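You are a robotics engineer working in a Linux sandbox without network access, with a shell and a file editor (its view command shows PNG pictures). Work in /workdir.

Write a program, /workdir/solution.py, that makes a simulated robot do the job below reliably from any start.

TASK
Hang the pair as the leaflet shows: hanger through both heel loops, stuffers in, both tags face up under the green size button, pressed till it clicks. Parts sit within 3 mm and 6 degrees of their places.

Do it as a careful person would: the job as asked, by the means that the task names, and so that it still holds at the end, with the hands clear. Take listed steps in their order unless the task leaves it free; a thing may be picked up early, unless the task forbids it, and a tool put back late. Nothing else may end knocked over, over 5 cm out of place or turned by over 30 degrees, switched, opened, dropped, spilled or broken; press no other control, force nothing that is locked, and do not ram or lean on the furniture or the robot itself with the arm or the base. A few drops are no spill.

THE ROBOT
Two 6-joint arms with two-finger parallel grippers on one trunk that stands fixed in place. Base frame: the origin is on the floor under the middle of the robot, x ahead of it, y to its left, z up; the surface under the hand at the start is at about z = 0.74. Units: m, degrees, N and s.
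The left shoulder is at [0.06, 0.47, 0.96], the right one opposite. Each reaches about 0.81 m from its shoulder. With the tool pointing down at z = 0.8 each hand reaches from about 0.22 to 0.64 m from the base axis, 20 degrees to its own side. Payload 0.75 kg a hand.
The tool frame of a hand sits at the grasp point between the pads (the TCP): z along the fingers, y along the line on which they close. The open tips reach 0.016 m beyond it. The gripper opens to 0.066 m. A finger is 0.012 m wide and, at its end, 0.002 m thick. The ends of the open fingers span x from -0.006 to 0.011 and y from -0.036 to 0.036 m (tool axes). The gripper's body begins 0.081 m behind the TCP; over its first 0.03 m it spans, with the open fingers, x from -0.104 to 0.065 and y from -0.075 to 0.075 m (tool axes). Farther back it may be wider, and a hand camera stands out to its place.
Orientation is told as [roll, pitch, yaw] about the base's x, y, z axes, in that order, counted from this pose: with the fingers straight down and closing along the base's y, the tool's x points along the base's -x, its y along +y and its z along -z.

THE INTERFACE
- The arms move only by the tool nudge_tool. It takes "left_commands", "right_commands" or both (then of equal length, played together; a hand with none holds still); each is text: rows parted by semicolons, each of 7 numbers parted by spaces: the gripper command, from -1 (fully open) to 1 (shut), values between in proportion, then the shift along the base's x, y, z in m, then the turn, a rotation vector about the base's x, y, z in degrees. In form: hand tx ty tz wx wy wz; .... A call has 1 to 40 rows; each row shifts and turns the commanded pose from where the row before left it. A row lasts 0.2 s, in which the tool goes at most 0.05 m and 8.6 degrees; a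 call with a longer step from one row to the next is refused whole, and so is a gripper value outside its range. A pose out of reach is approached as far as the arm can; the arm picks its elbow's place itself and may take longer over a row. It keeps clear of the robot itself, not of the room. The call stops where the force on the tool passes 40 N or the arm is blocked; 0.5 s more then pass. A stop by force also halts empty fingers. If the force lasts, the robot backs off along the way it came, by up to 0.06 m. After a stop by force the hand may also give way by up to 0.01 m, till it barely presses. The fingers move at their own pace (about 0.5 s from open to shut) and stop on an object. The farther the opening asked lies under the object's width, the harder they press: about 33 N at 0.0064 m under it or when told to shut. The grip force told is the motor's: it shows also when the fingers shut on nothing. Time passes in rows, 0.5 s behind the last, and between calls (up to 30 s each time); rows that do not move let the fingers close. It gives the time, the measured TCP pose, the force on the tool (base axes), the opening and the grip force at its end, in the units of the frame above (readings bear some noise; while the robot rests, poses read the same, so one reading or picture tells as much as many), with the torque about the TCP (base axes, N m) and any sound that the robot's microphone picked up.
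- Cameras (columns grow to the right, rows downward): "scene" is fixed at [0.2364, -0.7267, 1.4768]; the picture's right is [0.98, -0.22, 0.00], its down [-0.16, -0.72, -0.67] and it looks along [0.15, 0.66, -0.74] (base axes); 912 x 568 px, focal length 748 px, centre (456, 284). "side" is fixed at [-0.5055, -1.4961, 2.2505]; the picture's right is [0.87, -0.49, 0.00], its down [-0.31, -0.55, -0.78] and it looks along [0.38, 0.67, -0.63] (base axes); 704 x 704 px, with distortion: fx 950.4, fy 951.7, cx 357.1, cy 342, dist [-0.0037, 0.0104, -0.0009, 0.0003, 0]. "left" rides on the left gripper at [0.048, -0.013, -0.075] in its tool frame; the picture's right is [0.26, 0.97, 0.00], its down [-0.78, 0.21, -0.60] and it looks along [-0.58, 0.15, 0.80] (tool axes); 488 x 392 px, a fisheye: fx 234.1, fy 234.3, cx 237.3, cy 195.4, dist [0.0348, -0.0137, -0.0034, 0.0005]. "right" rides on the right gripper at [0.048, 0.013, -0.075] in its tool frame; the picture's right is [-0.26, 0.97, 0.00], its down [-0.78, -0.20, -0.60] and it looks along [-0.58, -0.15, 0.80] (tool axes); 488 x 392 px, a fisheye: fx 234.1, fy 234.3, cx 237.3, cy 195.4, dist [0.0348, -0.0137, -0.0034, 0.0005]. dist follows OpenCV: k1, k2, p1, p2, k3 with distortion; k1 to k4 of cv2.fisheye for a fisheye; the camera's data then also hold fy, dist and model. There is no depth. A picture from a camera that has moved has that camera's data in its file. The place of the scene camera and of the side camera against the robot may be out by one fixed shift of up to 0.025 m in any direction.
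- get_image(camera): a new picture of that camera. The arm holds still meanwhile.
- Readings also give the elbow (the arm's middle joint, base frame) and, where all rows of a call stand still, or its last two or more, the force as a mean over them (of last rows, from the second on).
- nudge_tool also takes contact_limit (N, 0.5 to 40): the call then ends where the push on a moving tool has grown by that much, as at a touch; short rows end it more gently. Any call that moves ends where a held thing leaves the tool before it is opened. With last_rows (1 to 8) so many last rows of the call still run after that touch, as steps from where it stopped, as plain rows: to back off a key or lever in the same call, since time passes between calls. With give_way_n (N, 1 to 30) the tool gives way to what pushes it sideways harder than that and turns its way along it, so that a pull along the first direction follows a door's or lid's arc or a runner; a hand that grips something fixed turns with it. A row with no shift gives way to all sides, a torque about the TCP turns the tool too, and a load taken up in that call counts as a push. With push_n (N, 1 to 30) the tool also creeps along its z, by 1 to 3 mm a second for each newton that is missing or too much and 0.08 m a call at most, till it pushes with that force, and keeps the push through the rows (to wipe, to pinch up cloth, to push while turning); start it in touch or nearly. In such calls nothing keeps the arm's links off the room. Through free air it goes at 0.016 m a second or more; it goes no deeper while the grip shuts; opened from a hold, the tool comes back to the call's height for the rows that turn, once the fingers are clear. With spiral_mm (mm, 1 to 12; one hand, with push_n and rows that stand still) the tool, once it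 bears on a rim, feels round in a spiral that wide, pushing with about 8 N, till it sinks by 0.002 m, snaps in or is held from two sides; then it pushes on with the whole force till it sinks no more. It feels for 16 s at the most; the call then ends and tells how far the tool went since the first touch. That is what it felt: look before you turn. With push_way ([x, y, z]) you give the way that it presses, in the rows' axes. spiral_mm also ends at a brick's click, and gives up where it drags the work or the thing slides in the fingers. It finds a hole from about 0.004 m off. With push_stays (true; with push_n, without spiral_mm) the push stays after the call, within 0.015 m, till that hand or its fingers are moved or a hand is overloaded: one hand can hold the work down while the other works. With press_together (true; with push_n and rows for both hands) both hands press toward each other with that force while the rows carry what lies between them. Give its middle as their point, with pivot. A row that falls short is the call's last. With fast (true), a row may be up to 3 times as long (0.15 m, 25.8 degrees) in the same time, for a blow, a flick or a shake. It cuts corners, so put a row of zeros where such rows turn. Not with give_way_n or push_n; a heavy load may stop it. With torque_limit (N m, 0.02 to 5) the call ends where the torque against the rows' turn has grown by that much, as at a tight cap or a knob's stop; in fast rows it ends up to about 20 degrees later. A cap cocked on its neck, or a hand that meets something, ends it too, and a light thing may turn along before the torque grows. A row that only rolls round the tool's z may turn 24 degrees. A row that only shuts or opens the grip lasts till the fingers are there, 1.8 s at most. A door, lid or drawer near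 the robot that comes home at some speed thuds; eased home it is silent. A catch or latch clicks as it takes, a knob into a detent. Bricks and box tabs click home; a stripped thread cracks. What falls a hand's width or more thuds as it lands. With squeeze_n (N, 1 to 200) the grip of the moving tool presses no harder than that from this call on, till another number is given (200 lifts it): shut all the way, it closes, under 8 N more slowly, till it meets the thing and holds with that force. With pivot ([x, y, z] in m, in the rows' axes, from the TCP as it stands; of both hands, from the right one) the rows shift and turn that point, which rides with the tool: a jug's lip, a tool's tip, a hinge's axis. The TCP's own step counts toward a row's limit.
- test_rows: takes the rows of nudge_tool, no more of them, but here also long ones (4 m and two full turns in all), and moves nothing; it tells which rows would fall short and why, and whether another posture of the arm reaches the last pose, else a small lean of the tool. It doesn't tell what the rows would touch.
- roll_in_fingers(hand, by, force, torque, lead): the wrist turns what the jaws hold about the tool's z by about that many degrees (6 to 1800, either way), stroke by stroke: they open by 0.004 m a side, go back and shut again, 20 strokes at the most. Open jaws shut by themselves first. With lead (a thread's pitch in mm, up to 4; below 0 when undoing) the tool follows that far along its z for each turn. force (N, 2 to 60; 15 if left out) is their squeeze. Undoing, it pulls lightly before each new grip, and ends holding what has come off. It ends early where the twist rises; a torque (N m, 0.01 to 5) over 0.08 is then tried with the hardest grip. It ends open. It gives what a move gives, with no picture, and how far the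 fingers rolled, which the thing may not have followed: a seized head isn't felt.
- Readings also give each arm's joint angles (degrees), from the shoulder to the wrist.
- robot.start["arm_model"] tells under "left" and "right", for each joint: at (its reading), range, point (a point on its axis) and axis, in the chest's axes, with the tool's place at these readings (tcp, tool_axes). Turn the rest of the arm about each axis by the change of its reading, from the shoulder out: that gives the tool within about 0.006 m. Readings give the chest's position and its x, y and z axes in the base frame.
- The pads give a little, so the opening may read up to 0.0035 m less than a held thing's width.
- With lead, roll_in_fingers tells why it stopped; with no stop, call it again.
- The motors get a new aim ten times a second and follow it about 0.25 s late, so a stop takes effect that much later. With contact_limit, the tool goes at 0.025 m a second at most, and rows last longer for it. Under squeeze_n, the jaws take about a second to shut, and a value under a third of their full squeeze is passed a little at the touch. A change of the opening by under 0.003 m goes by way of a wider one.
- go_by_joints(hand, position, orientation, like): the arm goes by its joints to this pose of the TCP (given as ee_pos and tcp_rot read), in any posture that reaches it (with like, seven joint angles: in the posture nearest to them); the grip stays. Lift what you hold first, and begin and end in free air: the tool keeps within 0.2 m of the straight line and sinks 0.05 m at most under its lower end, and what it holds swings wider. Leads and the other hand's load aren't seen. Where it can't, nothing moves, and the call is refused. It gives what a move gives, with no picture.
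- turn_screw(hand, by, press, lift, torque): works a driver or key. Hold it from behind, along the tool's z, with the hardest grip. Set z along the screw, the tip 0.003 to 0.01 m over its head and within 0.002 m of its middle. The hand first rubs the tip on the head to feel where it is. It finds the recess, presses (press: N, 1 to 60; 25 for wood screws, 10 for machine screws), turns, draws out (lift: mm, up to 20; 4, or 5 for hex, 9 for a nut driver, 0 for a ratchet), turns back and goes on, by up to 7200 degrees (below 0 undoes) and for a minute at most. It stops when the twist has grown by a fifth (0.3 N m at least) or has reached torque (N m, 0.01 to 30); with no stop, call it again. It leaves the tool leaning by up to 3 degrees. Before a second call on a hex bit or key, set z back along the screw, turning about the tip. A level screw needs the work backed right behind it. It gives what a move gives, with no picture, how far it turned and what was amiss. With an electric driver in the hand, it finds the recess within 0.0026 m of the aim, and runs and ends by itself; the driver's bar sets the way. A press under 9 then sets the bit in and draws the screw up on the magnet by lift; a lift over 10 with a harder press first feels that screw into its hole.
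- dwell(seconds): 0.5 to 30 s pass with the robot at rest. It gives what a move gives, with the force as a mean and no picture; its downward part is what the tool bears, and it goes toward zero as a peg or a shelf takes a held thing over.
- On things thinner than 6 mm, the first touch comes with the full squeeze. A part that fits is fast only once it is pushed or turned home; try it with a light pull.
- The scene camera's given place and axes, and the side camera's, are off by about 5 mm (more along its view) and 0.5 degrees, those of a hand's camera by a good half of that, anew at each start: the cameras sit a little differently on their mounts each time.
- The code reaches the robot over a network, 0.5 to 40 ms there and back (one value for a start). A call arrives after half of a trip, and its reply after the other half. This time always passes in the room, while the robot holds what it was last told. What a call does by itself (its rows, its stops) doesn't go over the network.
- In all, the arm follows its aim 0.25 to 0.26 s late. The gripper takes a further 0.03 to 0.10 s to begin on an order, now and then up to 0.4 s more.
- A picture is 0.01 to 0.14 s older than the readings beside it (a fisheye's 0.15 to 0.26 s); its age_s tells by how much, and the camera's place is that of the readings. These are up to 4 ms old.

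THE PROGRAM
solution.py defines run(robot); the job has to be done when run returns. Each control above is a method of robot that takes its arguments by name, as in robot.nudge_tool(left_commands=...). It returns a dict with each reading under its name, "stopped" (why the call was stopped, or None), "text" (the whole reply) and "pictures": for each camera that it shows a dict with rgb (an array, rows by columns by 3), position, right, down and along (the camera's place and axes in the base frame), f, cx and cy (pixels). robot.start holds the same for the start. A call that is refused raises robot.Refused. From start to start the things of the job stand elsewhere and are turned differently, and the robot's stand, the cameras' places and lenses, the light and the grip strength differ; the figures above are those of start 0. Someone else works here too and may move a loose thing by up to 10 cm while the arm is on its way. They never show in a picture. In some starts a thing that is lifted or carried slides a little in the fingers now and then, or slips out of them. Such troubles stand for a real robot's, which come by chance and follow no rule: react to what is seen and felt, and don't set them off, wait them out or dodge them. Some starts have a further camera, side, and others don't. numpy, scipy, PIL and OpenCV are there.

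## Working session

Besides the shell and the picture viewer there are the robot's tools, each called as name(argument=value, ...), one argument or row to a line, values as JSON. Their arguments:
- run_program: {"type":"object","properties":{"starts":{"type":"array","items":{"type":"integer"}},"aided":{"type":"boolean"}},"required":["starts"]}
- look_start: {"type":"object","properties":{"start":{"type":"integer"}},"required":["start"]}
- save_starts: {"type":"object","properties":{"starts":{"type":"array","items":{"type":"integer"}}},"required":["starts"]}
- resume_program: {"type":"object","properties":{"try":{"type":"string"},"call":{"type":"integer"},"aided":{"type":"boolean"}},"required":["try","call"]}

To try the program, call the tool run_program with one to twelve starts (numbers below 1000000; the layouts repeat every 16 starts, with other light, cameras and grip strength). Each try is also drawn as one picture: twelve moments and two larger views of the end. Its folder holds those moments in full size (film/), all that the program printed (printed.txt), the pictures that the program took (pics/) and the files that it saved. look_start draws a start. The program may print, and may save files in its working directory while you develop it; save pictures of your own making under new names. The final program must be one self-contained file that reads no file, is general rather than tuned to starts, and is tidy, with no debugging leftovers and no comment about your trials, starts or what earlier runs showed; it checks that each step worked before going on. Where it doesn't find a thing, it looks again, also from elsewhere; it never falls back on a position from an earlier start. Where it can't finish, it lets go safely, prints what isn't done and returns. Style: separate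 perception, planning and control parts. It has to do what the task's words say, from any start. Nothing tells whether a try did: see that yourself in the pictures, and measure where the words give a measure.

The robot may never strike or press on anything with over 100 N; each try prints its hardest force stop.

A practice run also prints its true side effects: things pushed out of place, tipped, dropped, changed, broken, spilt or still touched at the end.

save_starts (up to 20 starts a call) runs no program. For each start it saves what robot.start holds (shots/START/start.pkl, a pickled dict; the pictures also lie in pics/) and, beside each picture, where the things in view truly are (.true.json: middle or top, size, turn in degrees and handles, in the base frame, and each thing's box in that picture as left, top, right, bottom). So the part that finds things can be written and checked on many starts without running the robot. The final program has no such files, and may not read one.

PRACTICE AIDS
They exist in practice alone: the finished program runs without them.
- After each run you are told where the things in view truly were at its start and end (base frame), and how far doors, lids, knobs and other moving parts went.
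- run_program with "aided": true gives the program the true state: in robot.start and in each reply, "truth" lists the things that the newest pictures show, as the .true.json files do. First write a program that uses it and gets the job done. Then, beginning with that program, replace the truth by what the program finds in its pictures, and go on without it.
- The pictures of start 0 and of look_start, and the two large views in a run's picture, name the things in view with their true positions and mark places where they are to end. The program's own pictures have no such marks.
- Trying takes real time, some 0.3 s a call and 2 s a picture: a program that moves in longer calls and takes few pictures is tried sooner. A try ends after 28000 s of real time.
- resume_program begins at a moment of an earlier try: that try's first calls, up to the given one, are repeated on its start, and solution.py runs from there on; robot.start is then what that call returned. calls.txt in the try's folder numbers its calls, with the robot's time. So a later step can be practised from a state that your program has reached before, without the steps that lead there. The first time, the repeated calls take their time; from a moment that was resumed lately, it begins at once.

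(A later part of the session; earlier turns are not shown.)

```bash
cd /workdir; cat src/25_parts.py; cat dev/bel.py; cat dev/debug.py
```

```text
# ======================================================================================
# Models: the parts (millimetres)
# ======================================================================================

def finger_mesh(side, material, grow=0.0):
    """One finger in the tool frame, with its tip at y = 0."""
    sections = [(15.0, -1.4, 8.7, 0.0, 1.4), (-38.3, -20.7, 19.2, 5.4, 24.8),
                (-46.1, -23.5, 26.2, 6.2, 26.3), (-50.2, -25.0, 27.5, 6.6, 26.3),
                (-58.6, -28.1, 24.0, 7.4, 26.3)]
    rings = [level([(back - grow, side * (inner - grow)), (front + grow, side * (inner - grow)),
                    (front + grow, side * (outer + grow)), (back - grow, side * (outer + grow))], z)
             for z, back, front, inner, outer in sections]
    rings[0][:, 2] += grow
    return Mesh([loft(rings, material), box(-24, 26, side * 3, side * 26, -90, -53, "unknown")])


def hand_mesh():
    """The gripper's rail, its rear housing, the camera and the wrist, in the tool frame."""
    return Mesh([box(-36, 26, -76, 76, -108, -81, "unknown"), box(-116, -36, -28, 28, -140, -90, "unknown"),
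                 box(26, 66, -25, 25, -102, -72, "unknown"), box(-45, 38, -38, 38, -235, -104, "unknown")])


def jig_mesh():
    """Origin on the table under the middle of the pins, x toward the shoes."""
    base = [(-92, -60), (-2.4, -60), (-2.4, 60), (-92, 60)]
    lofts = [loft([level(base, 0), level(base, 5.3)], ["unknown", "table", "metal"]),
             box(-71.6, -12.6, -19.4, 19.4, 5.3, 62, "blue"),
             box(-82, 6.7, -24, 24, 62, 70, "white")]
    for side in (-1, 1):
        lofts += [box(-41, -15.3, side * 24.2, side * 50, 62, 74, "white"),
                  turned(0, side * 13, [(2.6, 70.01), (2.6, 78), (1.2, 81)], "steel", 10)]
    return Mesh(lofts)


def hanger_mesh():
    """Origin under the plate between its holes, x toward the bar."""
    plate = np.array([(17, 0), (17, 13), (17, 22.1), (8, 22.1), (3, 22.1), (-6, 22.1), (-9.3, 17.4),
                      (-12.7, 12.8), (-16, 8.1), (-16, 0), (-3.5, 0), (3.5, 0)])
    hole = np.roll(oval(0, 13, 3.15, size=12), 1, axis=0)
    hook = [(-56 - 13 * math.sin(a), 13 * math.cos(a) - 13) for a in np.linspace(0, math.pi, 9)]
    lofts = [prism(mirrored([(-16, 8.1), (-38, 8.1), (-44, 2.5)]), 0, 4, "black"),
             tube([(18, -60, 2), (18, 60, 2)], 1.9, "black"),
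             tube(level([(-43, 0)] + hook + [(-50.2, -26)], 2), 1.9, "black", size=6),
             turned(-28.1, 0, [(3.4, 4), (3.4, 14.4), (1.6, 18)], "black", 10)]
    for side in (-1, 1):
        lofts += [pierced(plate * (1, side), hole * (1, side), 0, 4, "black"),
                  turned(18, side * 60, [(1.9, 0.7), (1.9, 6.2)], "black", 8)]
    return Mesh(lofts)


def tag_mesh(material):
    """Origin under the hole, the tail toward -x."""
    outline = mirrored([(9.2, 4), (9.2, 17.8), (7, 20), (0, 20), (-12, 20), (-46.7, 20), (-48.9, 17.8)])
    lofts = [pierced(outline, oval(0, 0, 4.3, size=14), 0, 1, material)]
    if material == "kraft":
        lofts.append(prism(oval(-24.8, 0, 13.3, size=20), 1, 1.05, "print"))
    else:
        lofts.append(box(-31, -21, -13.5, 13.5, 1, 1.05, "steel"))
    return Mesh(lofts)


def rest_mesh():
    """The board with the pedestals of the tags and the hanger."""
    return Mesh([box(-39.8, 39.8, -130, 130, 0, 7.7, "wood"), box(-20, 20, -45, -25, 7.7, 22, "wood"),
                 box(-20, 20, -110, -90, 7.7, 22, "wood"), box(-36, 30, 57, 73, 7.7, 22, "wood")])


def button_mesh(side, top):
    """Origin under the middle, where the hole is."""
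    return Mesh([turned(0, 0, [(3.4, 0), (9.3, 0), (9.3, 15.4), (8.5, 16)], ["bore", top, side, top, top])])


def stuffer_mesh():
    """Origin under the middle, x along the longer width."""
    profile = [(3.5, 0), (0, 4.2), (0, 57), (1.3, 61.3), (4.9, 64)]
    return Mesh([loft([level(oval(0, 0, 19.8 - inset, 15.4 - inset, 2.38, 20), z)
                       for inset, z in profile], "pulp")])


# The left shoe's skin: rings from the sole up over the collar and down to the insole.  A row
# holds a ring's Fourier terms: x in cos 0..3, sin 1..2; y in sin 1..4, cos 0..2; z in cos 0..4.
SHOE_X = [(88.5, 83.1, 1.4, -1.5, -0.5, -0.3), (86.7, 84.0, 1.7, 1.0, -1.3, -0.1),
          (88.3, 82.4, -0.2, 0.3, -0.6, 0.1), (86.2, 77.9, -0.3, 2.1, -1.1, 0.3),
          (69.3, 67.1, 2.4, -1.7, -0.5, 0.3), (57.2, 48.0, -1.1, 0.6, 0.4, -0.1),
          (47.2, 38.0, 0.6, -2.0, 0.0, -0.4), (44.4, 37.1, -0.8, -1.6, -0.9, -0.3),
          (42.7, 34.4, 0.8, -1.1, 0.2, -0.2), (44.9, 30.0, 2.3, 0.9, 0.1, 0.3),
          (48.0, 31.5, 0.0, -1.5, 0.0, 0.0)]
SHOE_Y = [(32.7, 6.1, 5.7, -1.6, -1.0, 0.7, 0.8), (38.3, 2.5, 7.1, -1.7, 0.2, -0.4, -1.2),
          (36.1, 2.0, 6.6, -2.2, 0.3, -0.6, -1.1), (34.9, 1.1, 5.0, -2.9, 0.0, -0.3, -1.6),
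          (34.1, 3.5, 5.7, 1.0, 0.3, 0.2, -1.1), (29.8, 2.1, 7.9, 0.8, 0.1, -0.1, -0.2),
          (28.1, -0.7, 0.8, -0.6, 0.2, 0.2, 0.2), (28.5, 0.5, 1.1, 0.2, -0.1, 0.3, -0.1),
          (23.3, 1.4, 1.1, 0.2, -0.1, -0.2, 0.3), (21.2, 0.9, 2.2, 0.4, -0.3, 0.0, -0.2),
          (21.6, 0.0, 2.4, 0.0, 0.0, 0.0, 0.0)]
SHOE_Z = [(3.2, 4.6, 1.6, 0.2, 0.2), (5.7, 2.3, 2.9, 1.8, 1.0), (19.5, -2.5, 3.1, 1.2, 0.1),
          (30.2, -3.0, 7.8, -2.8, -2.7), (39.4, 2.1, 3.7, 0.0, 0.4), (60.8, -1.6, -2.0, -2.4, 0.8),
          (66.6, 5.0, 7.2, -1.3, -2.0), (68.5, 6.9, 9.5, 1.0, -1.7), (73.7, 3.7, 7.1, 1.4, -1.3),
          (69.6, 4.3, 8.1, 0.9, -0.7), (20.0, 0.0, 0.0, 0.0, 0.0)]
SHOE_LOOP = [(4.9, 43.6), (4.1, 60.6), (-3.5, 67.6), (-6.4, 70.4), (-7.1, 77.0), (-2.6, 82.2),
             (3.4, 81.6), (6.6, 77.4), (7.7, 69.6), (8.4, 58.1)]
SHOE_STRAP = [(93.0, -30.5, 35.2), (92.6, -30.6, 60.3), (93.7, -18.1, 73.2), (96.6, 0.9, 75.1),
              (94.2, 20.6, 71.5), (91.6, 32.2, 59.2), (91.9, 34.9, 37.1)]


def shoe_mesh(side):
    """Origin on the table under the heel loop, x toward the toe; side is 1 for the left shoe."""
    size = 28
    angles = np.outer(np.arange(5), np.arange(size)) * 2 * math.pi / size
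    cos, sin = np.cos(angles), np.sin(angles)
    rings = np.stack([SHOE_X @ np.r_[cos[:4], sin[1:3]], side * (SHOE_Y @ np.r_[sin[1:], cos[:3]]),
                      SHOE_Z @ cos], axis=-1)

    def heel(width, rear, front, border=1):
        return [rear if k < width else "unknown" if k < width + border else front
                for k in np.abs(np.arange(size) + 0.5 - size / 2)]

    collar = heel(10, "purple", "cloth")
    skin = loft(rings, ["unknown", "sole", "sole", heel(4, "purple", "cloth", 3), "cloth", "cloth", "cloth",
                        collar, collar, collar, heel(10, "lining", "unknown"), "lining"])
    path = np.array(SHOE_LOOP)
    out = unit(np.gradient(path, axis=0)) @ [[0, 0.5], [-0.5, 0]]
    loop = loft([[(a[0], -4.8, a[1]), (a[0], 4.8, a[1]), (b[0], 4.8, b[1]), (b[0], -4.8, b[1])]
                 for a, b in zip(path + out, path - out)], "cloth")
    path = np.array(SHOE_STRAP) * (1, side, 1)
    out = unit((path - (0, 0, 30)) * (0, 1, 1))
    half = 9 * ((1, 0, 0) - 0.38 * out * np.maximum(out[:, 2:], 0.3))
    strap = loft(np.stack([path - half, path + half, path + half - 5 * out, path - half - 5 * out], 1), "cloth")
    return Mesh([skin, loop, strap])


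@dataclass(eq=False)
class Kind:
    """A sort of thing: its shape, the materials to look for, the turn after which it looks the
    same, how far the shape may be off the real one, how high its axis is if it lies on its side, and
    how much less well than others it stands out from the table."""
    name: str
    mesh: Mesh
    colours: tuple
    period: float = 2 * math.pi
    roughness: float = 0.25 * MM
    lying_height: float = 0.0
    faintness: float = 0.0
    skin: np.ndarray = field(init=False)
    hull: np.ndarray = field(init=False)

    def __post_init__(self):
        self.skin = self.mesh.surface(1.5 * MM)
        self.hull = self.mesh.surface(max(4 * MM, self.mesh.radius / 12))

    def wears(self, labels):
        """Which of these materials are its colours."""
        return np.isin(labels, [MATERIAL[colour] for colour in self.colours])

    def stances(self):
        """The poses in which it rests on a level surface, each with the turn that leaves its outline alike."""
        lying = frame(self.lying_height * UP, rot_x(math.pi / 2)), math.pi
        return [(np.eye(4), self.period)] + [lying] * (self.lying_height > 0)

    def reversal(self):
        """The half turn about its middle that swaps its head and its foot."""
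        return frame(2 * self.mesh.centre[2] * UP, rot_y(math.pi))


ROUND = 1e-6
JIG = Kind("jig", jig_mesh(), ("blue", "white", "metal"), roughness=0.35 * MM)
REST = Kind("rest", rest_mesh(), ("wood", "kraft"), roughness=0.5 * MM)
HANGER = Kind("hanger", hanger_mesh(), ("black",))
KRAFT_TAG = Kind("kraft tag", tag_mesh("kraft"), ("kraft",))
BARCODE_TAG = Kind("barcode tag", tag_mesh("white"), ("white",))
LEFT_SHOE, RIGHT_SHOE = (Kind(name, shoe_mesh(side), ("cloth", "purple", "lining"), roughness=0.5 * MM, faintness=0.08)
                         for name, side in (("left shoe", 1), ("right shoe", -1)))
STUFFER = Kind("stuffer", stuffer_mesh(), ("pulp",), period=math.pi, lying_height=15.4 * MM)
BUTTON = Kind("green button", button_mesh("green", "lit green"), ("green", "lit green"), period=ROUND,
              lying_height=9.3 * MM, faintness=0.11)
OTHER_BUTTONS = [Kind(colour + " button", button_mesh(colour, colour), (colour,), period=ROUND)
                 for colour in ("yellow", "red")]
SHOES, TAGS = (LEFT_SHOE, RIGHT_SHOE), (KRAFT_TAG, BARCODE_TAG)

FINGERS = [finger_mesh(side, "black") for side in (-1, 1)]
FINGER_MASKS = [finger_mesh(side, "unknown", grow=0.5) for side in (-1, 1)]
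HAND = hand_mesh()
# The rail of the fingers, which covers the foot of the hand camera's picture.
RAIL_MASK = Mesh([box(-40, -34, -300, 300, -110, -56.5, "unknown")])

# The robot's own deck, which overhangs the table.
DECK_EDGE, DECK_TOP = 0.18, 0.835
DECK = Mesh([box(-200, DECK_EDGE / MM, -600, 600, 785, DECK_TOP / MM, "unknown")])


def place(x, y, z, yaw=0):
    """A level pose given in millimetres and degrees."""
    return flat(x * MM, y * MM, z * MM, yaw * DEG)


# Where the rest offers its parts.
ON_REST = {HANGER: place(17.1, 65, 22), KRAFT_TAG: place(20, -35.3, 22), BARCODE_TAG: place(20, -100.3, 22)}


# bel.py RUN... believed end state of stuffers and shoes in the bar frame
from cmp import *
import re
for run in sys.argv[1:]:
    run=os.path.basename(run); fs=sorted(glob.glob(f'/workdir/runs/{run}/st/*.pkl')); sc=restore(run,int(fs[-1][-7:-4]))[0]
    J=inverse(sc.one(JIG).pose@place(18,0,0)); s=run[4:]
    for t in sorted(sc.all(STUFFER),key=lambda t:-t.middle[1]):
        P=J@t.pose; s+=' | stuf %s tip %s'%(np.round(apply(J,t.middle)[:2]/MM,1),np.round(P[:2,2]/DEG,1))
    for k in SHOES: t=sc.one(k); s+=' | shoe %s %.1f'%(np.round(apply(J@t.pose,[.0823,0,0])[:2]/MM,1),yaw_of(J@t.pose)/DEG)
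    print(s)
    if os.environ.get('V'):
        L=open(f'/workdir/runs/{run}/log.txt').read().split('\n'); on=False
        for l in L:
            if 'CARRY' in l: on='stuffer' in l and 'final' in l
            if on and re.search('CARRY|brought|PLACED',l): print('    ',re.sub(r' +',' ',l)[:105])


# ---------------- development hooks (not part of the final file) ----------------
import pickle as _pk, time as _tm, traceback as _tb, sys as _sys
np.set_printoptions(suppress=True, linewidth=200, precision=2)
_ONLY = None
_DROP = []
_RNG = np.random.default_rng(int(re.findall(r"\d+", os.getcwd() + "0")[-1]))
_LOG = open('log.txt', 'w') if __name__ != 'sol' else None
_ST = {'clock': 0.0, 'pic': 0, 'call': 0, 'truth': None}
_KINDS = {k.name: k for k in [v for v in list(globals().values()) if isinstance(v, Kind)] + OTHER_BUTTONS}
def _log(*a):
    print('%6.1f' % _ST['clock'], *a, file=_LOG, flush=True)
class _Proxy:
    def __init__(s, r): s.r = r; s.start = r.start; s.Refused = r.Refused
    def nudge_tool(s, **k):
        drop = _ST.pop('drop', None)
        if drop:
            key = drop + '_commands'; rows = k[key].split('; '); n = _RNG.integers(2, max(3, len(rows) - 4)); g = max(-1, 1 - 2 * (_ST['last'][drop + '_finger_gap'] + 0.008) / FULL_GAP)
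            k[key] = '; '.join(rows[:n] + ['%.3f ' % g + r.split(' ', 1)[1] for r in rows[n:n + 3]])
            rep = dict(s.r.nudge_tool(**k)); rep['stopped'] = 'TESTDROP row %d of %d at %s' % (n, len(rows), rep[drop + '_ee_pos'])
        else: rep = s.r.nudge_tool(**k)
        _ST['x'] = 0; _ST['clock'] = rep['clock']; _ST['call'] += 1; _ST['last'] = rep
        extra = [l[:160] for l in rep['text'].split('\n') if l and not l.startswith(('left', 'right', 'clock', 'chest', 'taken', 'stops so far', 'stopped in'))]
        if extra or rep['stopped']: _log('   TEXT', rep['stopped'], extra)
        return rep
    def go_by_joints(s, **k):
        _ST['call'] += 1
        try: rep = s.r.go_by_joints(**k)
        except s.Refused as e: _log('   GOREFUSED', str(e)[:150]); raise
        _ST['clock'] = rep['clock']; _ST['last'] = rep
        if rep['stopped']: _log('   GOSTOP', rep['stopped'])
        return rep
    def get_image(s, **k):
        rep = s.r.get_image(**k); _ST['pic'] += 1; _ST['call'] += 1; _ST['data'] = rep['pictures'][k['camera']]; _ST['truth'] = rep.get('truth'); return rep
def _state(sc):
    fr = sc.belief.frames
    return dict(cov=np.float32(sc.belief.covariance) if False else sc.belief.covariance.copy(), frames=[dict(local=f.local, parent=fr.index(f.parent) if f.parent is not None else None,
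        **{k: getattr(f, k) for k in ('readings', 'offsets', 'gap', 'found', 'leftness', 'finger_fits', 'finger_looks', 'may_be_reversed') if hasattr(f, k)}, kind=f.kind.name if hasattr(f, 'kind') else None) for f in fr],
        bare=np.packbits(sc.table.bare), strange=[(e, np.packbits(c)) for e, c in sc.table.strange], cams=list(sc.cameras))
def _wrap(cls, name):
    def deco(fn):
        old = getattr(cls, name)
        setattr(cls, name, lambda s, *a, **k: fn(old, s, *a, **k))
    return deco
_CEN = {'light blue trainer': 82.3, 'studded hanger': -25.7, 'kraft tag': -19.9, 'barcode tag': -19.9}
if _LOG:
    os.makedirs('st', exist_ok=True)
    @_wrap(Job, 'look')
    def _(old, s, camera, *watched):
        before = _state(s.scene); t0 = _tm.process_time(); out = old(s, camera, *watched); d = dict(_ST['data'])
        d['rgb'] = cv2.imencode('.png', d['rgb'])[1]
        _pk.dump(dict(before=before, after=_state(s.scene), camera=camera, data=d, truth=_ST['truth'], watched=[s.scene.things.index(t) for t in watched]), open('st/%03d.pkl' % _ST['pic'], 'wb'))
        _log('  pic', _ST['pic'], 'call', _ST['call'], camera, '%.1fs' % (_tm.process_time() - t0), ' '.join('%s%s:%.2f/%d/%.0f%s' % ('*' * (t in watched), t.name[:3], x.fit.merit, x.fit.count, x.fit.surprise, '' if x.good else '!!' if x.refuted else '!') for t, x in out.items() if x.fit.count or t in watched))
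        for t in watched:
            if t.kind is HANGER and not t.held and t.parent: _log('     hanger', t.local[:3, 3] / MM, '%.1f' % (yaw_of(t.local) / DEG))
            if t.held:
                g = s.__dict__.get('_grasp'); e = twist_between(inverse(g.pose), t.local); tip = FINGERTIP - t.local[:3, 3]
                _log('     in hand', (e[:3] + np.cross(e[3:], tip)) / MM, e[3:] / DEG, 'gap %.1f' % (t.parent.gap / MM))
        return out
    @_wrap(Arm, 'follow')
    def _(old, s, path, learn=True):
        q0 = s.readings; load = s.scene.load_of(s.tool)
        if load and len(path) > 9 and load.name.split()[-1] in _DROP and _RNG.random() < 0.6: _DROP.remove(load.name.split()[-1]); _ST['drop'] = s.hand
        try: old(s, path, learn)
        finally:
            e = twist_between(s.tool.pose_at(path[-1]), s.tool.pose); m = twist_between(s.tool.pose_at(q0), s.tool.pose_at(path[-1]))
            _log('    mv', s.hand[0], 'n%d %.1fmm' % (len(path), np.linalg.norm(m[:3]) / MM), 'err', np.round(e[:3] / MM, 1), np.round(e[3:] / DEG, 1), 'dq', np.clip((path[-1] - q0) / DEG, -9, 9), 'qe', (s.readings - path[-1]) / DEG, 'trim', s.trim[:, 1:3].ravel() / DEG, 'el %.0f' % (s.readings[2] / DEG), 'F', _ST['last'][s.hand + '_contact_force'])
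    @_wrap(Arm, 'push_down')
    def _(old, s, f):
        p = s.tool.pose; old(s, f); e = twist_between(p, s.tool.pose); _log('    push', f, e[:3] / MM, e[3:] / DEG, _ST['last'][s.hand + '_contact_force'])
    @_wrap(Arm, 'shut')
    def _(old, s, f):
        old(s, f); _log('  shut', f, 'gap %.1f' % (s.tool.gap / MM), _ST['last'][s.hand + '_gripper_force'])
    @_wrap(Job, 'steer')
    def _(old, s, arm, aim, *a):
        try: old(s, arm, aim, *a)
        finally: e = twist_between(aim(), arm.tool.pose); _log('   steered', e[:3] / MM, e[3:] / DEG)
    @_wrap(Job, 'carry_out')
    def _(old, s, c, step):
        T = c.grasp.pose; s._grasp = c.grasp
        msg = 'CARRY %s %s %s tip %s lean %.0f%s roll %.0f cost %.1f from %s %.0f to %s %.0f call %d' % (c.thing.name, c.tool.hand, 'final' if c.goal.base else 'aside', np.round(apply(T, FINGERTIP) / MM), math.degrees(math.acos(min(1, -T[2, 2]))), 'c' if T[2, 0] < -1e-3 else 'b', math.degrees(math.asin(T[2, 1])), c.cost, np.round(c.thing.pose[:3, 3] / MM), yaw_of(c.thing.pose) / DEG, np.round(c.goal.pose[:3, 3] / MM), yaw_of(c.goal.pose) / DEG, _ST['call'])
        _log(msg)
        old(s, c, step)
        m = c.goal.miss(c.thing); _log('PLACED', c.thing.name, '%.1f mm %.1f %.1f deg' % (m[0] / MM, m[1] / DEG, m[2] / DEG), (inverse(c.goal.pose) @ c.thing.pose)[:3, 3] / MM)
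    @_wrap(Scene, 'discover')
    def _(old, s, thing, cams):
        r = old(s, thing, cams); _log('  discover', thing.name, cams, r, np.round(thing.pose[:3, 3] / MM), '%.0f' % (yaw_of(thing.pose) / DEG), 'tilt %.0f' % (tilt_of(thing.pose) / DEG)); return r
    @_wrap(Job, 'bring')
    def _(old, s, arm, thing, goal, check):
        try: old(s, arm, thing, goal, check)
        except Setback as e: _log('  BRINGFAIL', e); raise
        m = goal.miss(thing); _log('  brought', thing.name, '%.1f mm %.1f %.1f deg' % (m[0] / MM, m[1] / DEG, m[2] / DEG), (inverse(goal.pose) @ thing.pose)[:3, 3] / MM, 'el %.0f' % (arm.readings[2] / DEG))
    @_wrap(Job, 'square_up')
    def _(old, s, arm, h):
        old(s, arm, h); _log('  SQUARED %.1f' % (yaw_of(inverse(s.scene.one(JIG).pose) @ h.pose) / DEG))
    @_wrap(Job, 'advance')
    def _(old, s, step):
        try: old(s, step)
        except Setback as e: _log('SETBACK', step.kind.name, ':', e); raise
    @_wrap(Job, 'unload')
    def _(old, s, arm, thing, step):
        _log('UNLOAD', thing.name)
        try: old(s, arm, thing, step)
        except Setback as e: _log('UNLOADFAIL', e); raise
    @_wrap(Scene, 'weigh_ends')
    def _(old, s, cam, t):
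        r = old(s, cam, t); _log('  ENDS', t.name, r); return r
    @_wrap(Scene, 'refind_load')
    def _(old, s, tool, m):
        r = old(s, tool, m); _log('  REFIND', r); return r
    if _ONLY:
        _ls = leaflet_steps
        leaflet_steps = lambda: [x for i, x in enumerate(_ls()) if i in _ONLY]
    _run = run
    def run(robot):
        try: _run(_Proxy(robot))
        except Exception: _log('EXC', _tb.format_exc()); print(_tb.format_exc()[-300:])
        _log('END cpu %.0f pics %d calls %d' % (_tm.process_time(), _ST['pic'], _ST['call']))
```

```bash
cd /workdir; sed -n 288,372p src/60_plan.py; cat src/70_control.py
```

```text
def reach_estimate(tool, kind, places, costs):
    """For each place of a part, the least of these costs of its grasps together with that of reaching
    the place; by a sample of the grasps."""
    usable = np.argsort(costs)[:np.isfinite(costs).sum()]
    usable = usable[np.unique(np.geomspace(1, len(usable) + 1e-6, 50).astype(int)) - 1] if len(usable) else usable
    hands = np.array([grasp.pose for grasp in GRASPS[kind]])[usable]
    return (reach_cost(tool, places[:, None] @ hands) + costs[usable]).min(axis=1, initial=np.inf)


# ======================================================================================
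# Planning: where the parts go, and how they get there
# ======================================================================================

@dataclass
class Goal:
    """A part's place on a base (None for the room), and the shifts from it, in the base's axes,
    by way of which the part comes in."""
    base: Thing
    local: np.ndarray
    approach: np.ndarray = field(default_factory=lambda: np.array([(0, 0, 20), (0, 0, 4)]) * MM)

    @property
    def pose(self):
        return self.local if self.base is None else self.base.pose @ self.local

    def off(self, shift):
        """The pose moved by a shift in the base's axes."""
        return shifted(self.pose, shift if self.base is None else self.base.pose[:3, :3] @ shift)

    def track(self):
        """The poses that the part passes at its lowest."""
        entry = self.approach[0] * (1, 1, 0)
        return [self.off(share * entry) for share in ((1, 0.5, 0) if entry.any() else (0,))]

    def variants(self, kind):
        """The same place with the part turned in each way that makes no difference."""
        count = min(24, round(2 * math.pi / kind.period))
        return [Goal(self.base, self.local @ flat(0, 0, 0, 2 * math.pi * k / count), self.approach)
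                for k in range(count)]

    def leg_of(self, thing):
        """The index of the last shift that a thing on its way in has passed, or the number of shifts
        if it is seated.  None if it is not on its way in."""
        offset = apply(self.local, (inverse(self.pose) @ thing.pose)[:3, 3]) - self.local[:3, 3]
        legs = np.diff(self.approach, axis=0, append=np.zeros((1, 3)))
        shares = np.clip(np.sum((offset - self.approach) * legs, axis=1) / np.sum(legs * legs, axis=1), 0, 1)
        aside = np.linalg.norm(self.approach + shares[:, None] * legs - offset, axis=1)
        if self.base is None or aside.min() > 8 * MM or max(self.miss(thing)[1:]) > 25 * DEG:
            return None
        if np.linalg.norm(offset) > 8 * MM:
            return max(1, np.argmin(aside))
        return len(legs) - (not offset[2] < 4 * MM < self.approach[-1, 2])

    def offset(self, thing):
        """Where a thing's middle is, from where it should be."""
        return thing.middle - apply(self.pose, thing.kind.mesh.centre)

    def miss(self, thing):
        """How far a thing is from the place: its middle's distance, its turn and its tilt."""
        error = inverse(self.pose) @ thing.pose
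        return np.linalg.norm(self.offset(thing)), abs(wrap(yaw_of(error), thing.kind.period)), tilt_of(error)


@dataclass(eq=False)
class Step:
    """A step of the leaflet: a kind of part, its place on the jig, the step that it rests on."""
    kind: Kind
    on_jig: np.ndarray
    base: "Step"
    approach: list
    thing: Thing = None
    tries: int = 0
    corrections: int = 0

    def is_within(self, scene, millimetres):
        """Whether its part sits within that distance, and twice as many degrees, of its place; the button
        must have clicked."""
        if self.thing is None or not self.thing.found:
            return False
        if self.kind is BUTTON:
            return scene.latched
        distance, turn, tilt = self.goal(scene).miss(self.thing)
        return distance < millimetres * MM and max(turn, tilt) < 2 * millimetres * DEG

    def planned_goal(self, scene):
# ======================================================================================
# Control: the arms
# ======================================================================================

class Setback(Exception):
    """A move did not turn out as planned; the job looks again and tries anew."""


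class Surprise(Setback):
    """Things do not lie as the plan took them to."""


class Slip(Setback):
    """A held part is no longer where it should be in the fingers."""


@dataclass
class Focus:
    """What counts in a move: a spot in the tool frame, and turns as they show this far from it."""
    spot: np.ndarray
    size: float = 36 * MM

    def weights(self, pose):
        """Turns a twist of the tool at this pose into the errors that count; height counts less."""
        return np.r_[1, 1, 0.55, [self.size] * 3][:, None] * lever(pose[:3, :3] @ self.spot)


ON_FINGERTIPS = Focus(FINGERTIP)


class Arm:
    """Moves one arm.  Its joints sag and stick: each follows only while its command leads it by
    more than a dead band, whose edges are modelled and then trimmed by the readings.  At rest
    the command lies in the middle of the band, where the joint does not creep."""

    GIVE = np.array([0.35, 0.165, 0.12, 0.6, 0.6, 0.6]) * DEG
    STICKING = np.array([0.13, 0.55, 0.36, 0.08, 0.12, 0.08]) * DEG
    STICKING_BY_LOAD = np.array([0, 0.07, 0, 0, 0, 0]) * DEG
    LEARNING = np.array([0.15, 0.45, 0.3, 0.15, 0.15, 0.15])
    SCATTER = np.array([0.03, 0.1, 0.15, 0.03, 0.03, 0.03]) * DEG
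    WIGGLE = np.array([0, 0.7, 0, 0, 0, 0]) * DEG
    OUT_OF_STEP = 0.6 * DEG

    def __init__(self, robot, scene, hand):
        self.robot, self.scene, self.hand, self.tool = robot, scene, hand, scene.tools[hand]
        self.command, self.trim = self.readings.copy(), np.zeros((2, 6))
        self.posture = list(robot.start[hand + "_joint angles"])
        self.grip, self.held_gap = -1.0, 0.0

    @property
    def readings(self):
        return self.tool.joints.readings

    def _command_for(self, readings, way):
        """At the edge of the band for joints that move this way, in its middle for those that rest."""
        torques = self.tool.linkage.weight_torques(readings)
        sticking = self.STICKING + self.STICKING_BY_LOAD * np.abs(torques)
        low, high = self.trim + (-sticking, sticking)
        return readings - self.GIVE * torques + (high + low) / 2 + way * (high - low) / 2

    def _call(self, control, **arguments):
        """Makes a call and takes in its readings.  Returns what went wrong, or None."""
        try:
            reply = control(**arguments)
        except self.robot.Refused as refusal:
            return str(refusal)
        self.scene.listen(reply["text"])
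        self.posture = list(reply[self.hand + "_joint angles"])
        for hand, tool in self.scene.tools.items():
            tool.read(read_pose(reply, hand))
            tool.gap = reply[hand + "_finger_gap"]
        return reply["stopped"]

    def hold_still(self):
        """Commands the present pose outright, as the robot changes its command at stops and limits."""
        command = self._command_for(self.readings, 0)
        pose = self.tool.linkage.forward(command)
        angles = Rotation.from_matrix(pose[:3, :3] @ TOOL_DOWN).as_euler("xyz", degrees=True)
        if not self._call(self.robot.go_by_joints, hand=self.hand, position=pose[:3, 3].tolist(),
                          orientation=angles.tolist(), like=self.posture):
            self.command = command

    def _send(self, commands, **options):
        """Sends joint commands as rows of tool motion."""
        rows, pose = [], self.tool.linkage.forward(self.command)
        for command in commands:
            twist = twist_between(pose, self.tool.linkage.forward(command))
            pose = twisted(pose, twist)
            parts = max(1, math.ceil(max(np.linalg.norm(twist[:3]) / 0.048, np.linalg.norm(twist[3:]) / (8.4 * DEG))))
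            numbers = np.r_[self.grip, twist[:3] / parts, twist[3:] / parts / DEG]
            rows += [" ".join("%.6f" % number for number in numbers)] * parts
        self.command = commands[-1]
        for first in range(0, len(rows), 40):
            text = "; ".join(rows[first:first + 40])
            trouble = self._call(self.robot.nudge_tool, **{self.hand + "_commands": text}, **options)
            if trouble:
                self.command = self.readings
                self.hold_still()
                raise Setback("the %s arm was stopped: %s" % (self.hand, trouble))

    def follow(self, path, learn=True):
        """Leads the joints along a path of readings.  Learning is for moves in free air."""
        aim, way, commands = self.readings, np.zeros(6), []
        for target in path:
            step = target - aim
            moves = np.abs(step) > np.where(step * way > 0, 0, 0.02 * DEG)
            way = np.where(moves, np.sign(step), way)
            if not commands and len(path) > 1:
                commands.append(self._command_for(aim, 0.8 * way))
            aim = np.where(moves, target, aim)
            commands.append(self._command_for(aim, way))
        # The robot passes over very small steps; a wiggle within the shoulder's band makes it take them.
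        pause = [commands[-1]] * (len(path) == 1) + [commands[-1] - self.WIGGLE * (way[1] == 0)]
        self._send(commands + pause + [self._command_for(aim, 0)])
        if learn:
            error = aim - self.readings
            share = np.where([way < 0, way > 0], 1, np.where(self.STICKING > 0.3 * DEG, 0.3 * np.abs(way), 1))
            self.trim += self.LEARNING * share * np.clip(error, -self.OUT_OF_STEP, self.OUT_OF_STEP)
            self.trim = np.clip(self.trim, -1.2 * DEG, 1.2 * DEG)
            if np.abs(error).max() > self.OUT_OF_STEP or len(path) > 12:
                self.hold_still()

    def _fine_step(self, target, focus):
        """The joint step that best reaches the target.  The shoulder and the elbow move
        inexactly, so they stay put where the others can do without them."""
        jacobian = focus.weights(self.tool.pose) @ self.tool.linkage.jacobian(self.readings)
        error = jacobian @ (target - self.readings)
        doubt = (self.SCATTER * np.linalg.norm(jacobian, axis=0)) ** 2
        options = []
        for shoulder, elbow in itertools.product((0, 1), repeat=2):
            free = np.array([1, shoulder, elbow, 1, 1, 1])
            step = np.linalg.lstsq(jacobian * free, error, rcond=1e-9)[0] * free
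            options.append((np.sum((error - jacobian @ step) ** 2) + doubt @ free, step))
        return min(options, key=lambda option: option[0])[1]

    def distance_to(self, pose, focus=ON_FINGERTIPS):
        return np.linalg.norm(focus.weights(self.tool.pose) @ twist_between(self.tool.pose, pose))

    def reach(self, pose, tolerance, focus=ON_FINGERTIPS, tries=6, learn=True):
        """Goes straight to a pose and works off what the soft joints leave.  Returns False if
        something holds the hand back."""
        if joint_room(self.tool.readings_for(pose)) < min(-9 * DEG, joint_room(self.readings) - 3 * DEG):
            raise Setback("a pose is out of the %s arm's reach" % self.hand)
        distance, stalls = self.distance_to(pose, focus), 0
        for _ in range(tries):
            if distance < tolerance or stalls == 2:
                break
            if distance > 5 * MM:
                self.follow(straight_path(self.tool, self.tool.pose, pose, 8 * MM), learn)
            else:
                self.follow([self.readings + self._fine_step(self.tool.readings_for(pose), focus)], learn)
            before, distance = distance, self.distance_to(pose, focus)
            stalls = stalls + 1 if distance > max(3 * MM, 0.5 * before) else 0
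        return stalls < 2

    def travel(self, pose):
        """Goes to a pose over whatever is in between."""
        path = free_path(self.scene, self.tool, pose)
        if path is None:
            raise Setback("the %s hand has no free path" % self.hand)
        self.follow(path)

    def rise(self, height):
        """Goes up, drawing in where the arm is at its limit."""
        readings = self.tool.readings_for(raised(self.tool.pose, height))
        top = self.tool.pose_at(np.clip(readings, JOINT_LOW - 8 * DEG, JOINT_HIGH + 6 * DEG))
        self.follow(straight_path(self.tool, self.tool.pose, top, 12 * MM))

    def push_down(self, force):
        """Bears down on the fingertips with about that force, without pushing sideways."""
        wrench = np.r_[-force * UP, np.cross(self.tool.pose[:3, :3] @ FINGERTIP, -force * UP)]
        bend = self.GIVE * (self.tool.linkage.jacobian(self.readings).T @ wrench)
        goal = self._command_for(self.readings, np.clip(bend / (0.3 * DEG), -1, 1)) + bend
        self._send([(self.command + goal) / 2, goal])

    def open_to(self, gap):
        self.grip = 1 - 2 * gap / FULL_GAP
        self._send([self.command])

    def shut(self, force):
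        self.grip = 1.0
        self._send([self.command] * 2, squeeze_n=force)

    def has_lost_its_load(self):
        return self.tool.gap < self.held_gap - max(2.5 * MM, 0.2 * self.held_gap)
```

```bash
cd /workdir/dev; V=1 python bel.py ../runs/033_start10{01,02,04,05,06,07,09,10,11,12} | cut -c1-170; ls ../start0/pics; ls ../runs/033_start1012
```

```text
start1001 | stuf [47.9 45. ] tip [2.4 2.5] | stuf [ 48.3 -44.2] tip [ 2.5 -2. ] | shoe [81.7 44.1] -0.2 | shoe [ 82.6 -43.5] 0.4
      274.9 CARRY stuffer right final tip [ 0. 0. 52.] lean 35b roll 0 cost 5.2 from [ 559. -472. 740.] 63 to 
      338.2 brought stuffer 4.9 mm 0.0 0.7 deg [0.46 1.43 4.69] el 52
      346.6 brought stuffer 3.7 mm 0.0 0.9 deg [ 0.98 -0.57 3.37] el 51
      352.8 brought stuffer 6.1 mm 0.3 0.8 deg [ 1.94 -0.3 5.7 ] el 51
      381.2 brought stuffer 3.0 mm 0.1 0.8 deg [ 0.69 -0.08 2.89] el 51
      384.3 PLACED stuffer 1.9 mm 0.0 2.4 deg [ 1.29 -0.14 0.44]
      384.3 CARRY stuffer left final tip [ 0. 0. 52.] lean 45c roll 0 cost 7.6 from [504. 1. 763.] 0 to [503. 
      417.1 brought stuffer 3.6 mm 0.1 0.2 deg [1.29 0.06 3.3 ] el 58
      422.8 brought stuffer 4.8 mm 0.3 0.4 deg [ 0. -0.18 4.83] el 57
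      425.4 PLACED stuffer 1.1 mm 0.3 2.8 deg [-1.46 -0.51 -0.07]
      469.6 CARRY stuffer right final tip [ 0. 0. 52.] lean 25c roll 0 cost 2.0 from [310. 31. 740.] 67 to [50
      519.7 brought stuffer 5.0 mm 0.3 0.8 deg [0.01 0.36 4.97] el 69
      522.6 PLACED stuffer 0.7 mm 0.8 1.4 deg [0.11 0.05 0.1 ]
start1002 | stuf [46.6 44.5] tip [1.9 2.4] | stuf [ 47.6 -44.6] tip [ 1.7 -1.8] | shoe [82. 44.] 2.1 | shoe [ 82.5 -43.2] 1.1
      217.6 CARRY stuffer right final tip [ 0. 0. 52.] lean 35b roll 0 cost 4.5 from [ 340. -308. 740.] 80 to 
      272.5 brought stuffer 3.8 mm 0.2 0.9 deg [-0.92 1.06 3.67] el 57
      277.9 brought stuffer 3.4 mm 0.1 0.7 deg [-1.32 0.15 3.29] el 57
      280.9 PLACED stuffer 1.7 mm 0.1 1.8 deg [-1.4 0.2 0.22]
      280.9 CARRY stuffer right final tip [ 0. 0. 52.] lean 25c roll 0 cost 1.7 from [ 309. -194. 740.] -15 to
      317.1 brought stuffer 3.5 mm 0.1 0.2 deg [0.15 0.36 3.52] el 72
      320.1 PLACED stuffer 0.8 mm 0.4 1.3 deg [-0.03 -0.07 0.23]
start1004 | stuf [46.5 44.5] tip [1.5 1.3] | stuf [ 47.3 -44. ] tip [ 1.8 -1.9] | shoe [81.7 43.2] 1.0 | shoe [ 81.7 -42.3] 0.2
      249.7 CARRY stuffer right final tip [ 0. 0. 52.] lean 10b roll 0 cost 0.6 from [ 313. -160. 740.] 14 to 
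      289.4 brought stuffer 3.9 mm 0.4 0.4 deg [-0.27 0.43 3.9 ] el 77
      292.4 PLACED stuffer 1.5 mm 0.1 1.7 deg [-0.54 0.53 0.27]
      292.4 CARRY stuffer right final tip [ 0. 0. 52.] lean 5b roll 0 cost 0.5 from [ 534. -391. 740.] 45 to [
      345.0 brought stuffer 3.9 mm 0.4 0.1 deg [-0.21 -1.33 3.65] el 89
      350.5 brought stuffer 3.4 mm 0.1 0.8 deg [ 1.36 -2.34 2.41] el 89
      356.0 brought stuffer 3.1 mm 0.1 0.5 deg [ 0.41 -1.27 2.87] el 89
      358.8 PLACED stuffer 1.7 mm 0.1 1.2 deg [-0.06 -1.07 0.2 ]
start1005 | stuf [47.9 43.5] tip [1.8 1.8] | stuf [ 49.4 -41.8] tip [ 1.6 -2. ] | shoe [82.9 42.8] 0.2 | shoe [ 82.2 -41. ] -1.0
      211.1 CARRY stuffer right final tip [ 0. 0. 52.] lean 25c roll 0 cost 2.4 from [ 380. -474. 740.] 89 to 
      251.8 brought stuffer 3.1 mm 0.1 0.6 deg [-0.18 -0.11 3.07] el 62
      255.0 PLACED stuffer 0.7 mm 0.4 1.9 deg [ 0.35 -0.48 0.23]
      285.1 CARRY stuffer right final tip [ 0. 0. 52.] lean 10b roll 0 cost 0.8 from [ 560. -284. 740.] 45 to 
      341.6 brought stuffer 5.7 mm 0.2 0.5 deg [0.59 1.28 5.45] el 73
      350.1 brought stuffer 5.0 mm 0.0 1.6 deg [ 0.74 -0.25 4.84] el 72
      369.8 brought stuffer 5.6 mm 0.2 0.0 deg [1.21 0.42 5.49] el 74
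      372.6 PLACED stuffer 1.7 mm 0.1 0.6 deg [1.59 0.14 0.1 ]
start1006 | stuf [49.  42.5] tip [1.8 1.9] | stuf [ 47.7 -41.7] tip [1.7 1.4] | shoe [83.4 41.5] 0.9 | shoe [ 82.8 -42.8] 0.4
      271.5 CARRY stuffer right final tip [ 0. 0. 52.] lean 20c roll 0 cost 1.5 from [ 436. -286. 740.] 20 to 
      309.7 brought stuffer 3.4 mm 0.1 0.2 deg [-0.29 -0.12 3.37] el 68
      312.8 PLACED stuffer 0.9 mm 0.3 2.0 deg [-0.01 -0.28 0.21]
      312.8 CARRY stuffer right final tip [ 0. 0. 52.] lean 10b roll 0 cost 0.6 from [ 366. -338. 740.] 41 to 
      359.4 brought stuffer 3.7 mm 0.0 0.4 deg [-0.17 0.13 3.66] el 80
      362.4 PLACED stuffer 1.4 mm 0.8 1.6 deg [-0.3 0.55 0.34]
start1007 | stuf [47.2 41.1] tip [ 1.7 -2. ] | stuf [ 48. -42.] tip [2.1 1.5] | shoe [81.7 43.7] 1.4 | shoe [ 82.  -42.4] 1.0
      389.7 CARRY stuffer right final tip [ 0. 0. 52.] lean 31b roll -8 cost 7.0 from [ 439. -229. 740.] 149 t
      424.6 brought stuffer 1.7 mm 0.5 1.2 deg [-0.66 1.54 1.18] el 51
      426.1 brought stuffer 4.4 mm 0.0 0.5 deg [-0.36 0.12 4.36] el 51
      429.1 PLACED stuffer 1.7 mm 0.4 1.3 deg [0.09 1.03 0.13]
      429.1 CARRY stuffer right final tip [ 0. 0. 52.] lean 20b roll 0 cost 2.8 from [ 414. -159. 740.] 27 to 
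      462.8 brought stuffer 2.6 mm 0.1 0.7 deg [ 1.03 -0.23 2.5 ] el 60
      465.6 PLACED stuffer 1.3 mm 0.7 2.0 deg [ 0.59 -0.17 0.45]
start1009 | stuf [47.6 41.2] tip [ 1.  -2.4] | stuf [ 47.5 -41.6] tip [2.2 0.5] | shoe [82.6 43.2] 0.6 | shoe [ 82.7 -43.2] 0.3
      179.0 CARRY stuffer right final tip [ 0. 0. 52.] lean 30b roll 0 cost 2.9 from [ 597. -311. 740.] 143 to
      213.6 brought stuffer 3.1 mm 0.5 0.6 deg [0.74 0.66 2.97] el 66
      216.6 PLACED stuffer 1.6 mm 0.5 1.8 deg [-0.08 0.54 0.17]
      216.6 CARRY stuffer right final tip [ 0. 0. 52.] lean 10b roll 0 cost 0.8 from [ 258. -173. 740.] 117 to
      249.7 brought stuffer 3.1 mm 0.1 0.4 deg [ 0.3 -0.45 3.01] el 74
      252.7 PLACED stuffer 1.3 mm 0.7 1.1 deg [ 0.51 -0.76 0.2 ]
start1010 | stuf [48.3 43.4] tip [3.2 2.8] | stuf [ 48.5 -44.3] tip [ 1.7 -0.6] | shoe [82.8 42.7] 0.6 | shoe [ 83.6 -42.5] 1.0
      412.4 CARRY stuffer right final tip [ 0. 0. 52.] lean 40c roll 0 cost 7.0 from [ 427. -309. 740.] 128 to
      457.4 brought stuffer 4.3 mm 0.2 0.2 deg [-0.53 0.14 4.22] el 45
      460.4 PLACED stuffer 0.8 mm 0.3 1.6 deg [ 0.75 0.21 -0.16]
      501.1 CARRY stuffer right final tip [ 0. 0. 52.] lean 35c roll 0 cost 3.7 from [410. 30. 740.] 90 to [ 6
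      544.5 brought stuffer 6.3 mm 0.2 1.1 deg [ 1.9 -0.5 5.74] el 67
      561.1 brought stuffer 6.3 mm 0.5 1.1 deg [1.71 0.07 5.85] el 66
      586.6 brought stuffer 1.6 mm 1.0 1.8 deg [-0.34 -1.23 -0.55] el 67
      592.2 brought stuffer 4.0 mm 0.5 1.2 deg [ 1.53 -1.69 3.54] el 67
      597.7 brought stuffer 3.4 mm 0.9 0.8 deg [ 0.35 -1.27 3.29] el 66
      600.9 PLACED stuffer 1.6 mm 0.7 1.2 deg [ 0.64 -0.84 0.21]
      744.8 CARRY stuffer right final tip [ 0. 0. 52.] lean 35b roll 0 cost 4.1 from [ 601. -145. 763.] 1 to [
      777.3 brought stuffer 3.3 mm 0.1 0.3 deg [-0.27 -0.11 3.27] el 70
      780.4 PLACED stuffer 1.6 mm 0.9 0.3 deg [ 0.39 -1.28 0.6 ]
start1011 | stuf [47.6 43.5] tip [1.9 1.7] | stuf [ 47.5 -41. ] tip [1.4 1.8] | shoe [82.7 41.6] 0.3 | shoe [ 82.1 -42. ] 0.0
      218.1 CARRY stuffer right final tip [ 0. 0. 52.] lean 10b roll 0 cost 0.7 from [ 256. -247. 740.] 103 to
      252.1 brought stuffer 3.8 mm 0.2 0.7 deg [-0.14 -0.02 3.82] el 77
      255.4 PLACED stuffer 1.2 mm 0.0 1.8 deg [ 0.04 -0.16 0.23]
      295.0 CARRY stuffer right final tip [ 0. 0. 52.] lean 5b roll 0 cost 0.5 from [ 535. -285. 740.] 158 to 
      334.2 brought stuffer 4.2 mm 0.1 0.2 deg [-0.48 0.52 4.14] el 91
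      337.0 PLACED stuffer 1.3 mm 0.3 2.3 deg [-0.37 0.1 0.18]
start1012 | stuf [49.4 44.1] tip [1.9 1.7] | stuf [ 45.8 -43.7] tip [ 1.5 -1.8] | shoe [82.5 42.8] 0.4 | shoe [ 81.2 -42.4] -0.1
      260.1 CARRY stuffer right final tip [ 0. 0. 52.] lean 15c roll 0 cost 0.8 from [ 419. -296. 740.] 19 to 
      301.3 brought stuffer 3.9 mm 0.0 0.5 deg [ 0.33 -0.25 3.88] el 78
      304.5 PLACED stuffer 1.8 mm 0.3 2.0 deg [0.9 0.32 0.21]
      304.5 CARRY stuffer right final tip [ 0. 0. 52.] lean 10b roll 0 cost 0.7 from [258. -27. 740.] 106 to [
      347.6 brought stuffer 4.0 mm 0.2 0.3 deg [-0.19 0.45 3.92] el 94
      351.4 PLACED stuffer 1.2 mm 0.8 0.9 deg [-1.03 -0.19 0.24]
000_left.json
000_left.png
000_right.json
000_right.png
000_scene.json
000_scene.png
000_side.json
000_side.png
calls.txt
film
film.png
log.txt
pics
printed.txt
solution.py
st
```

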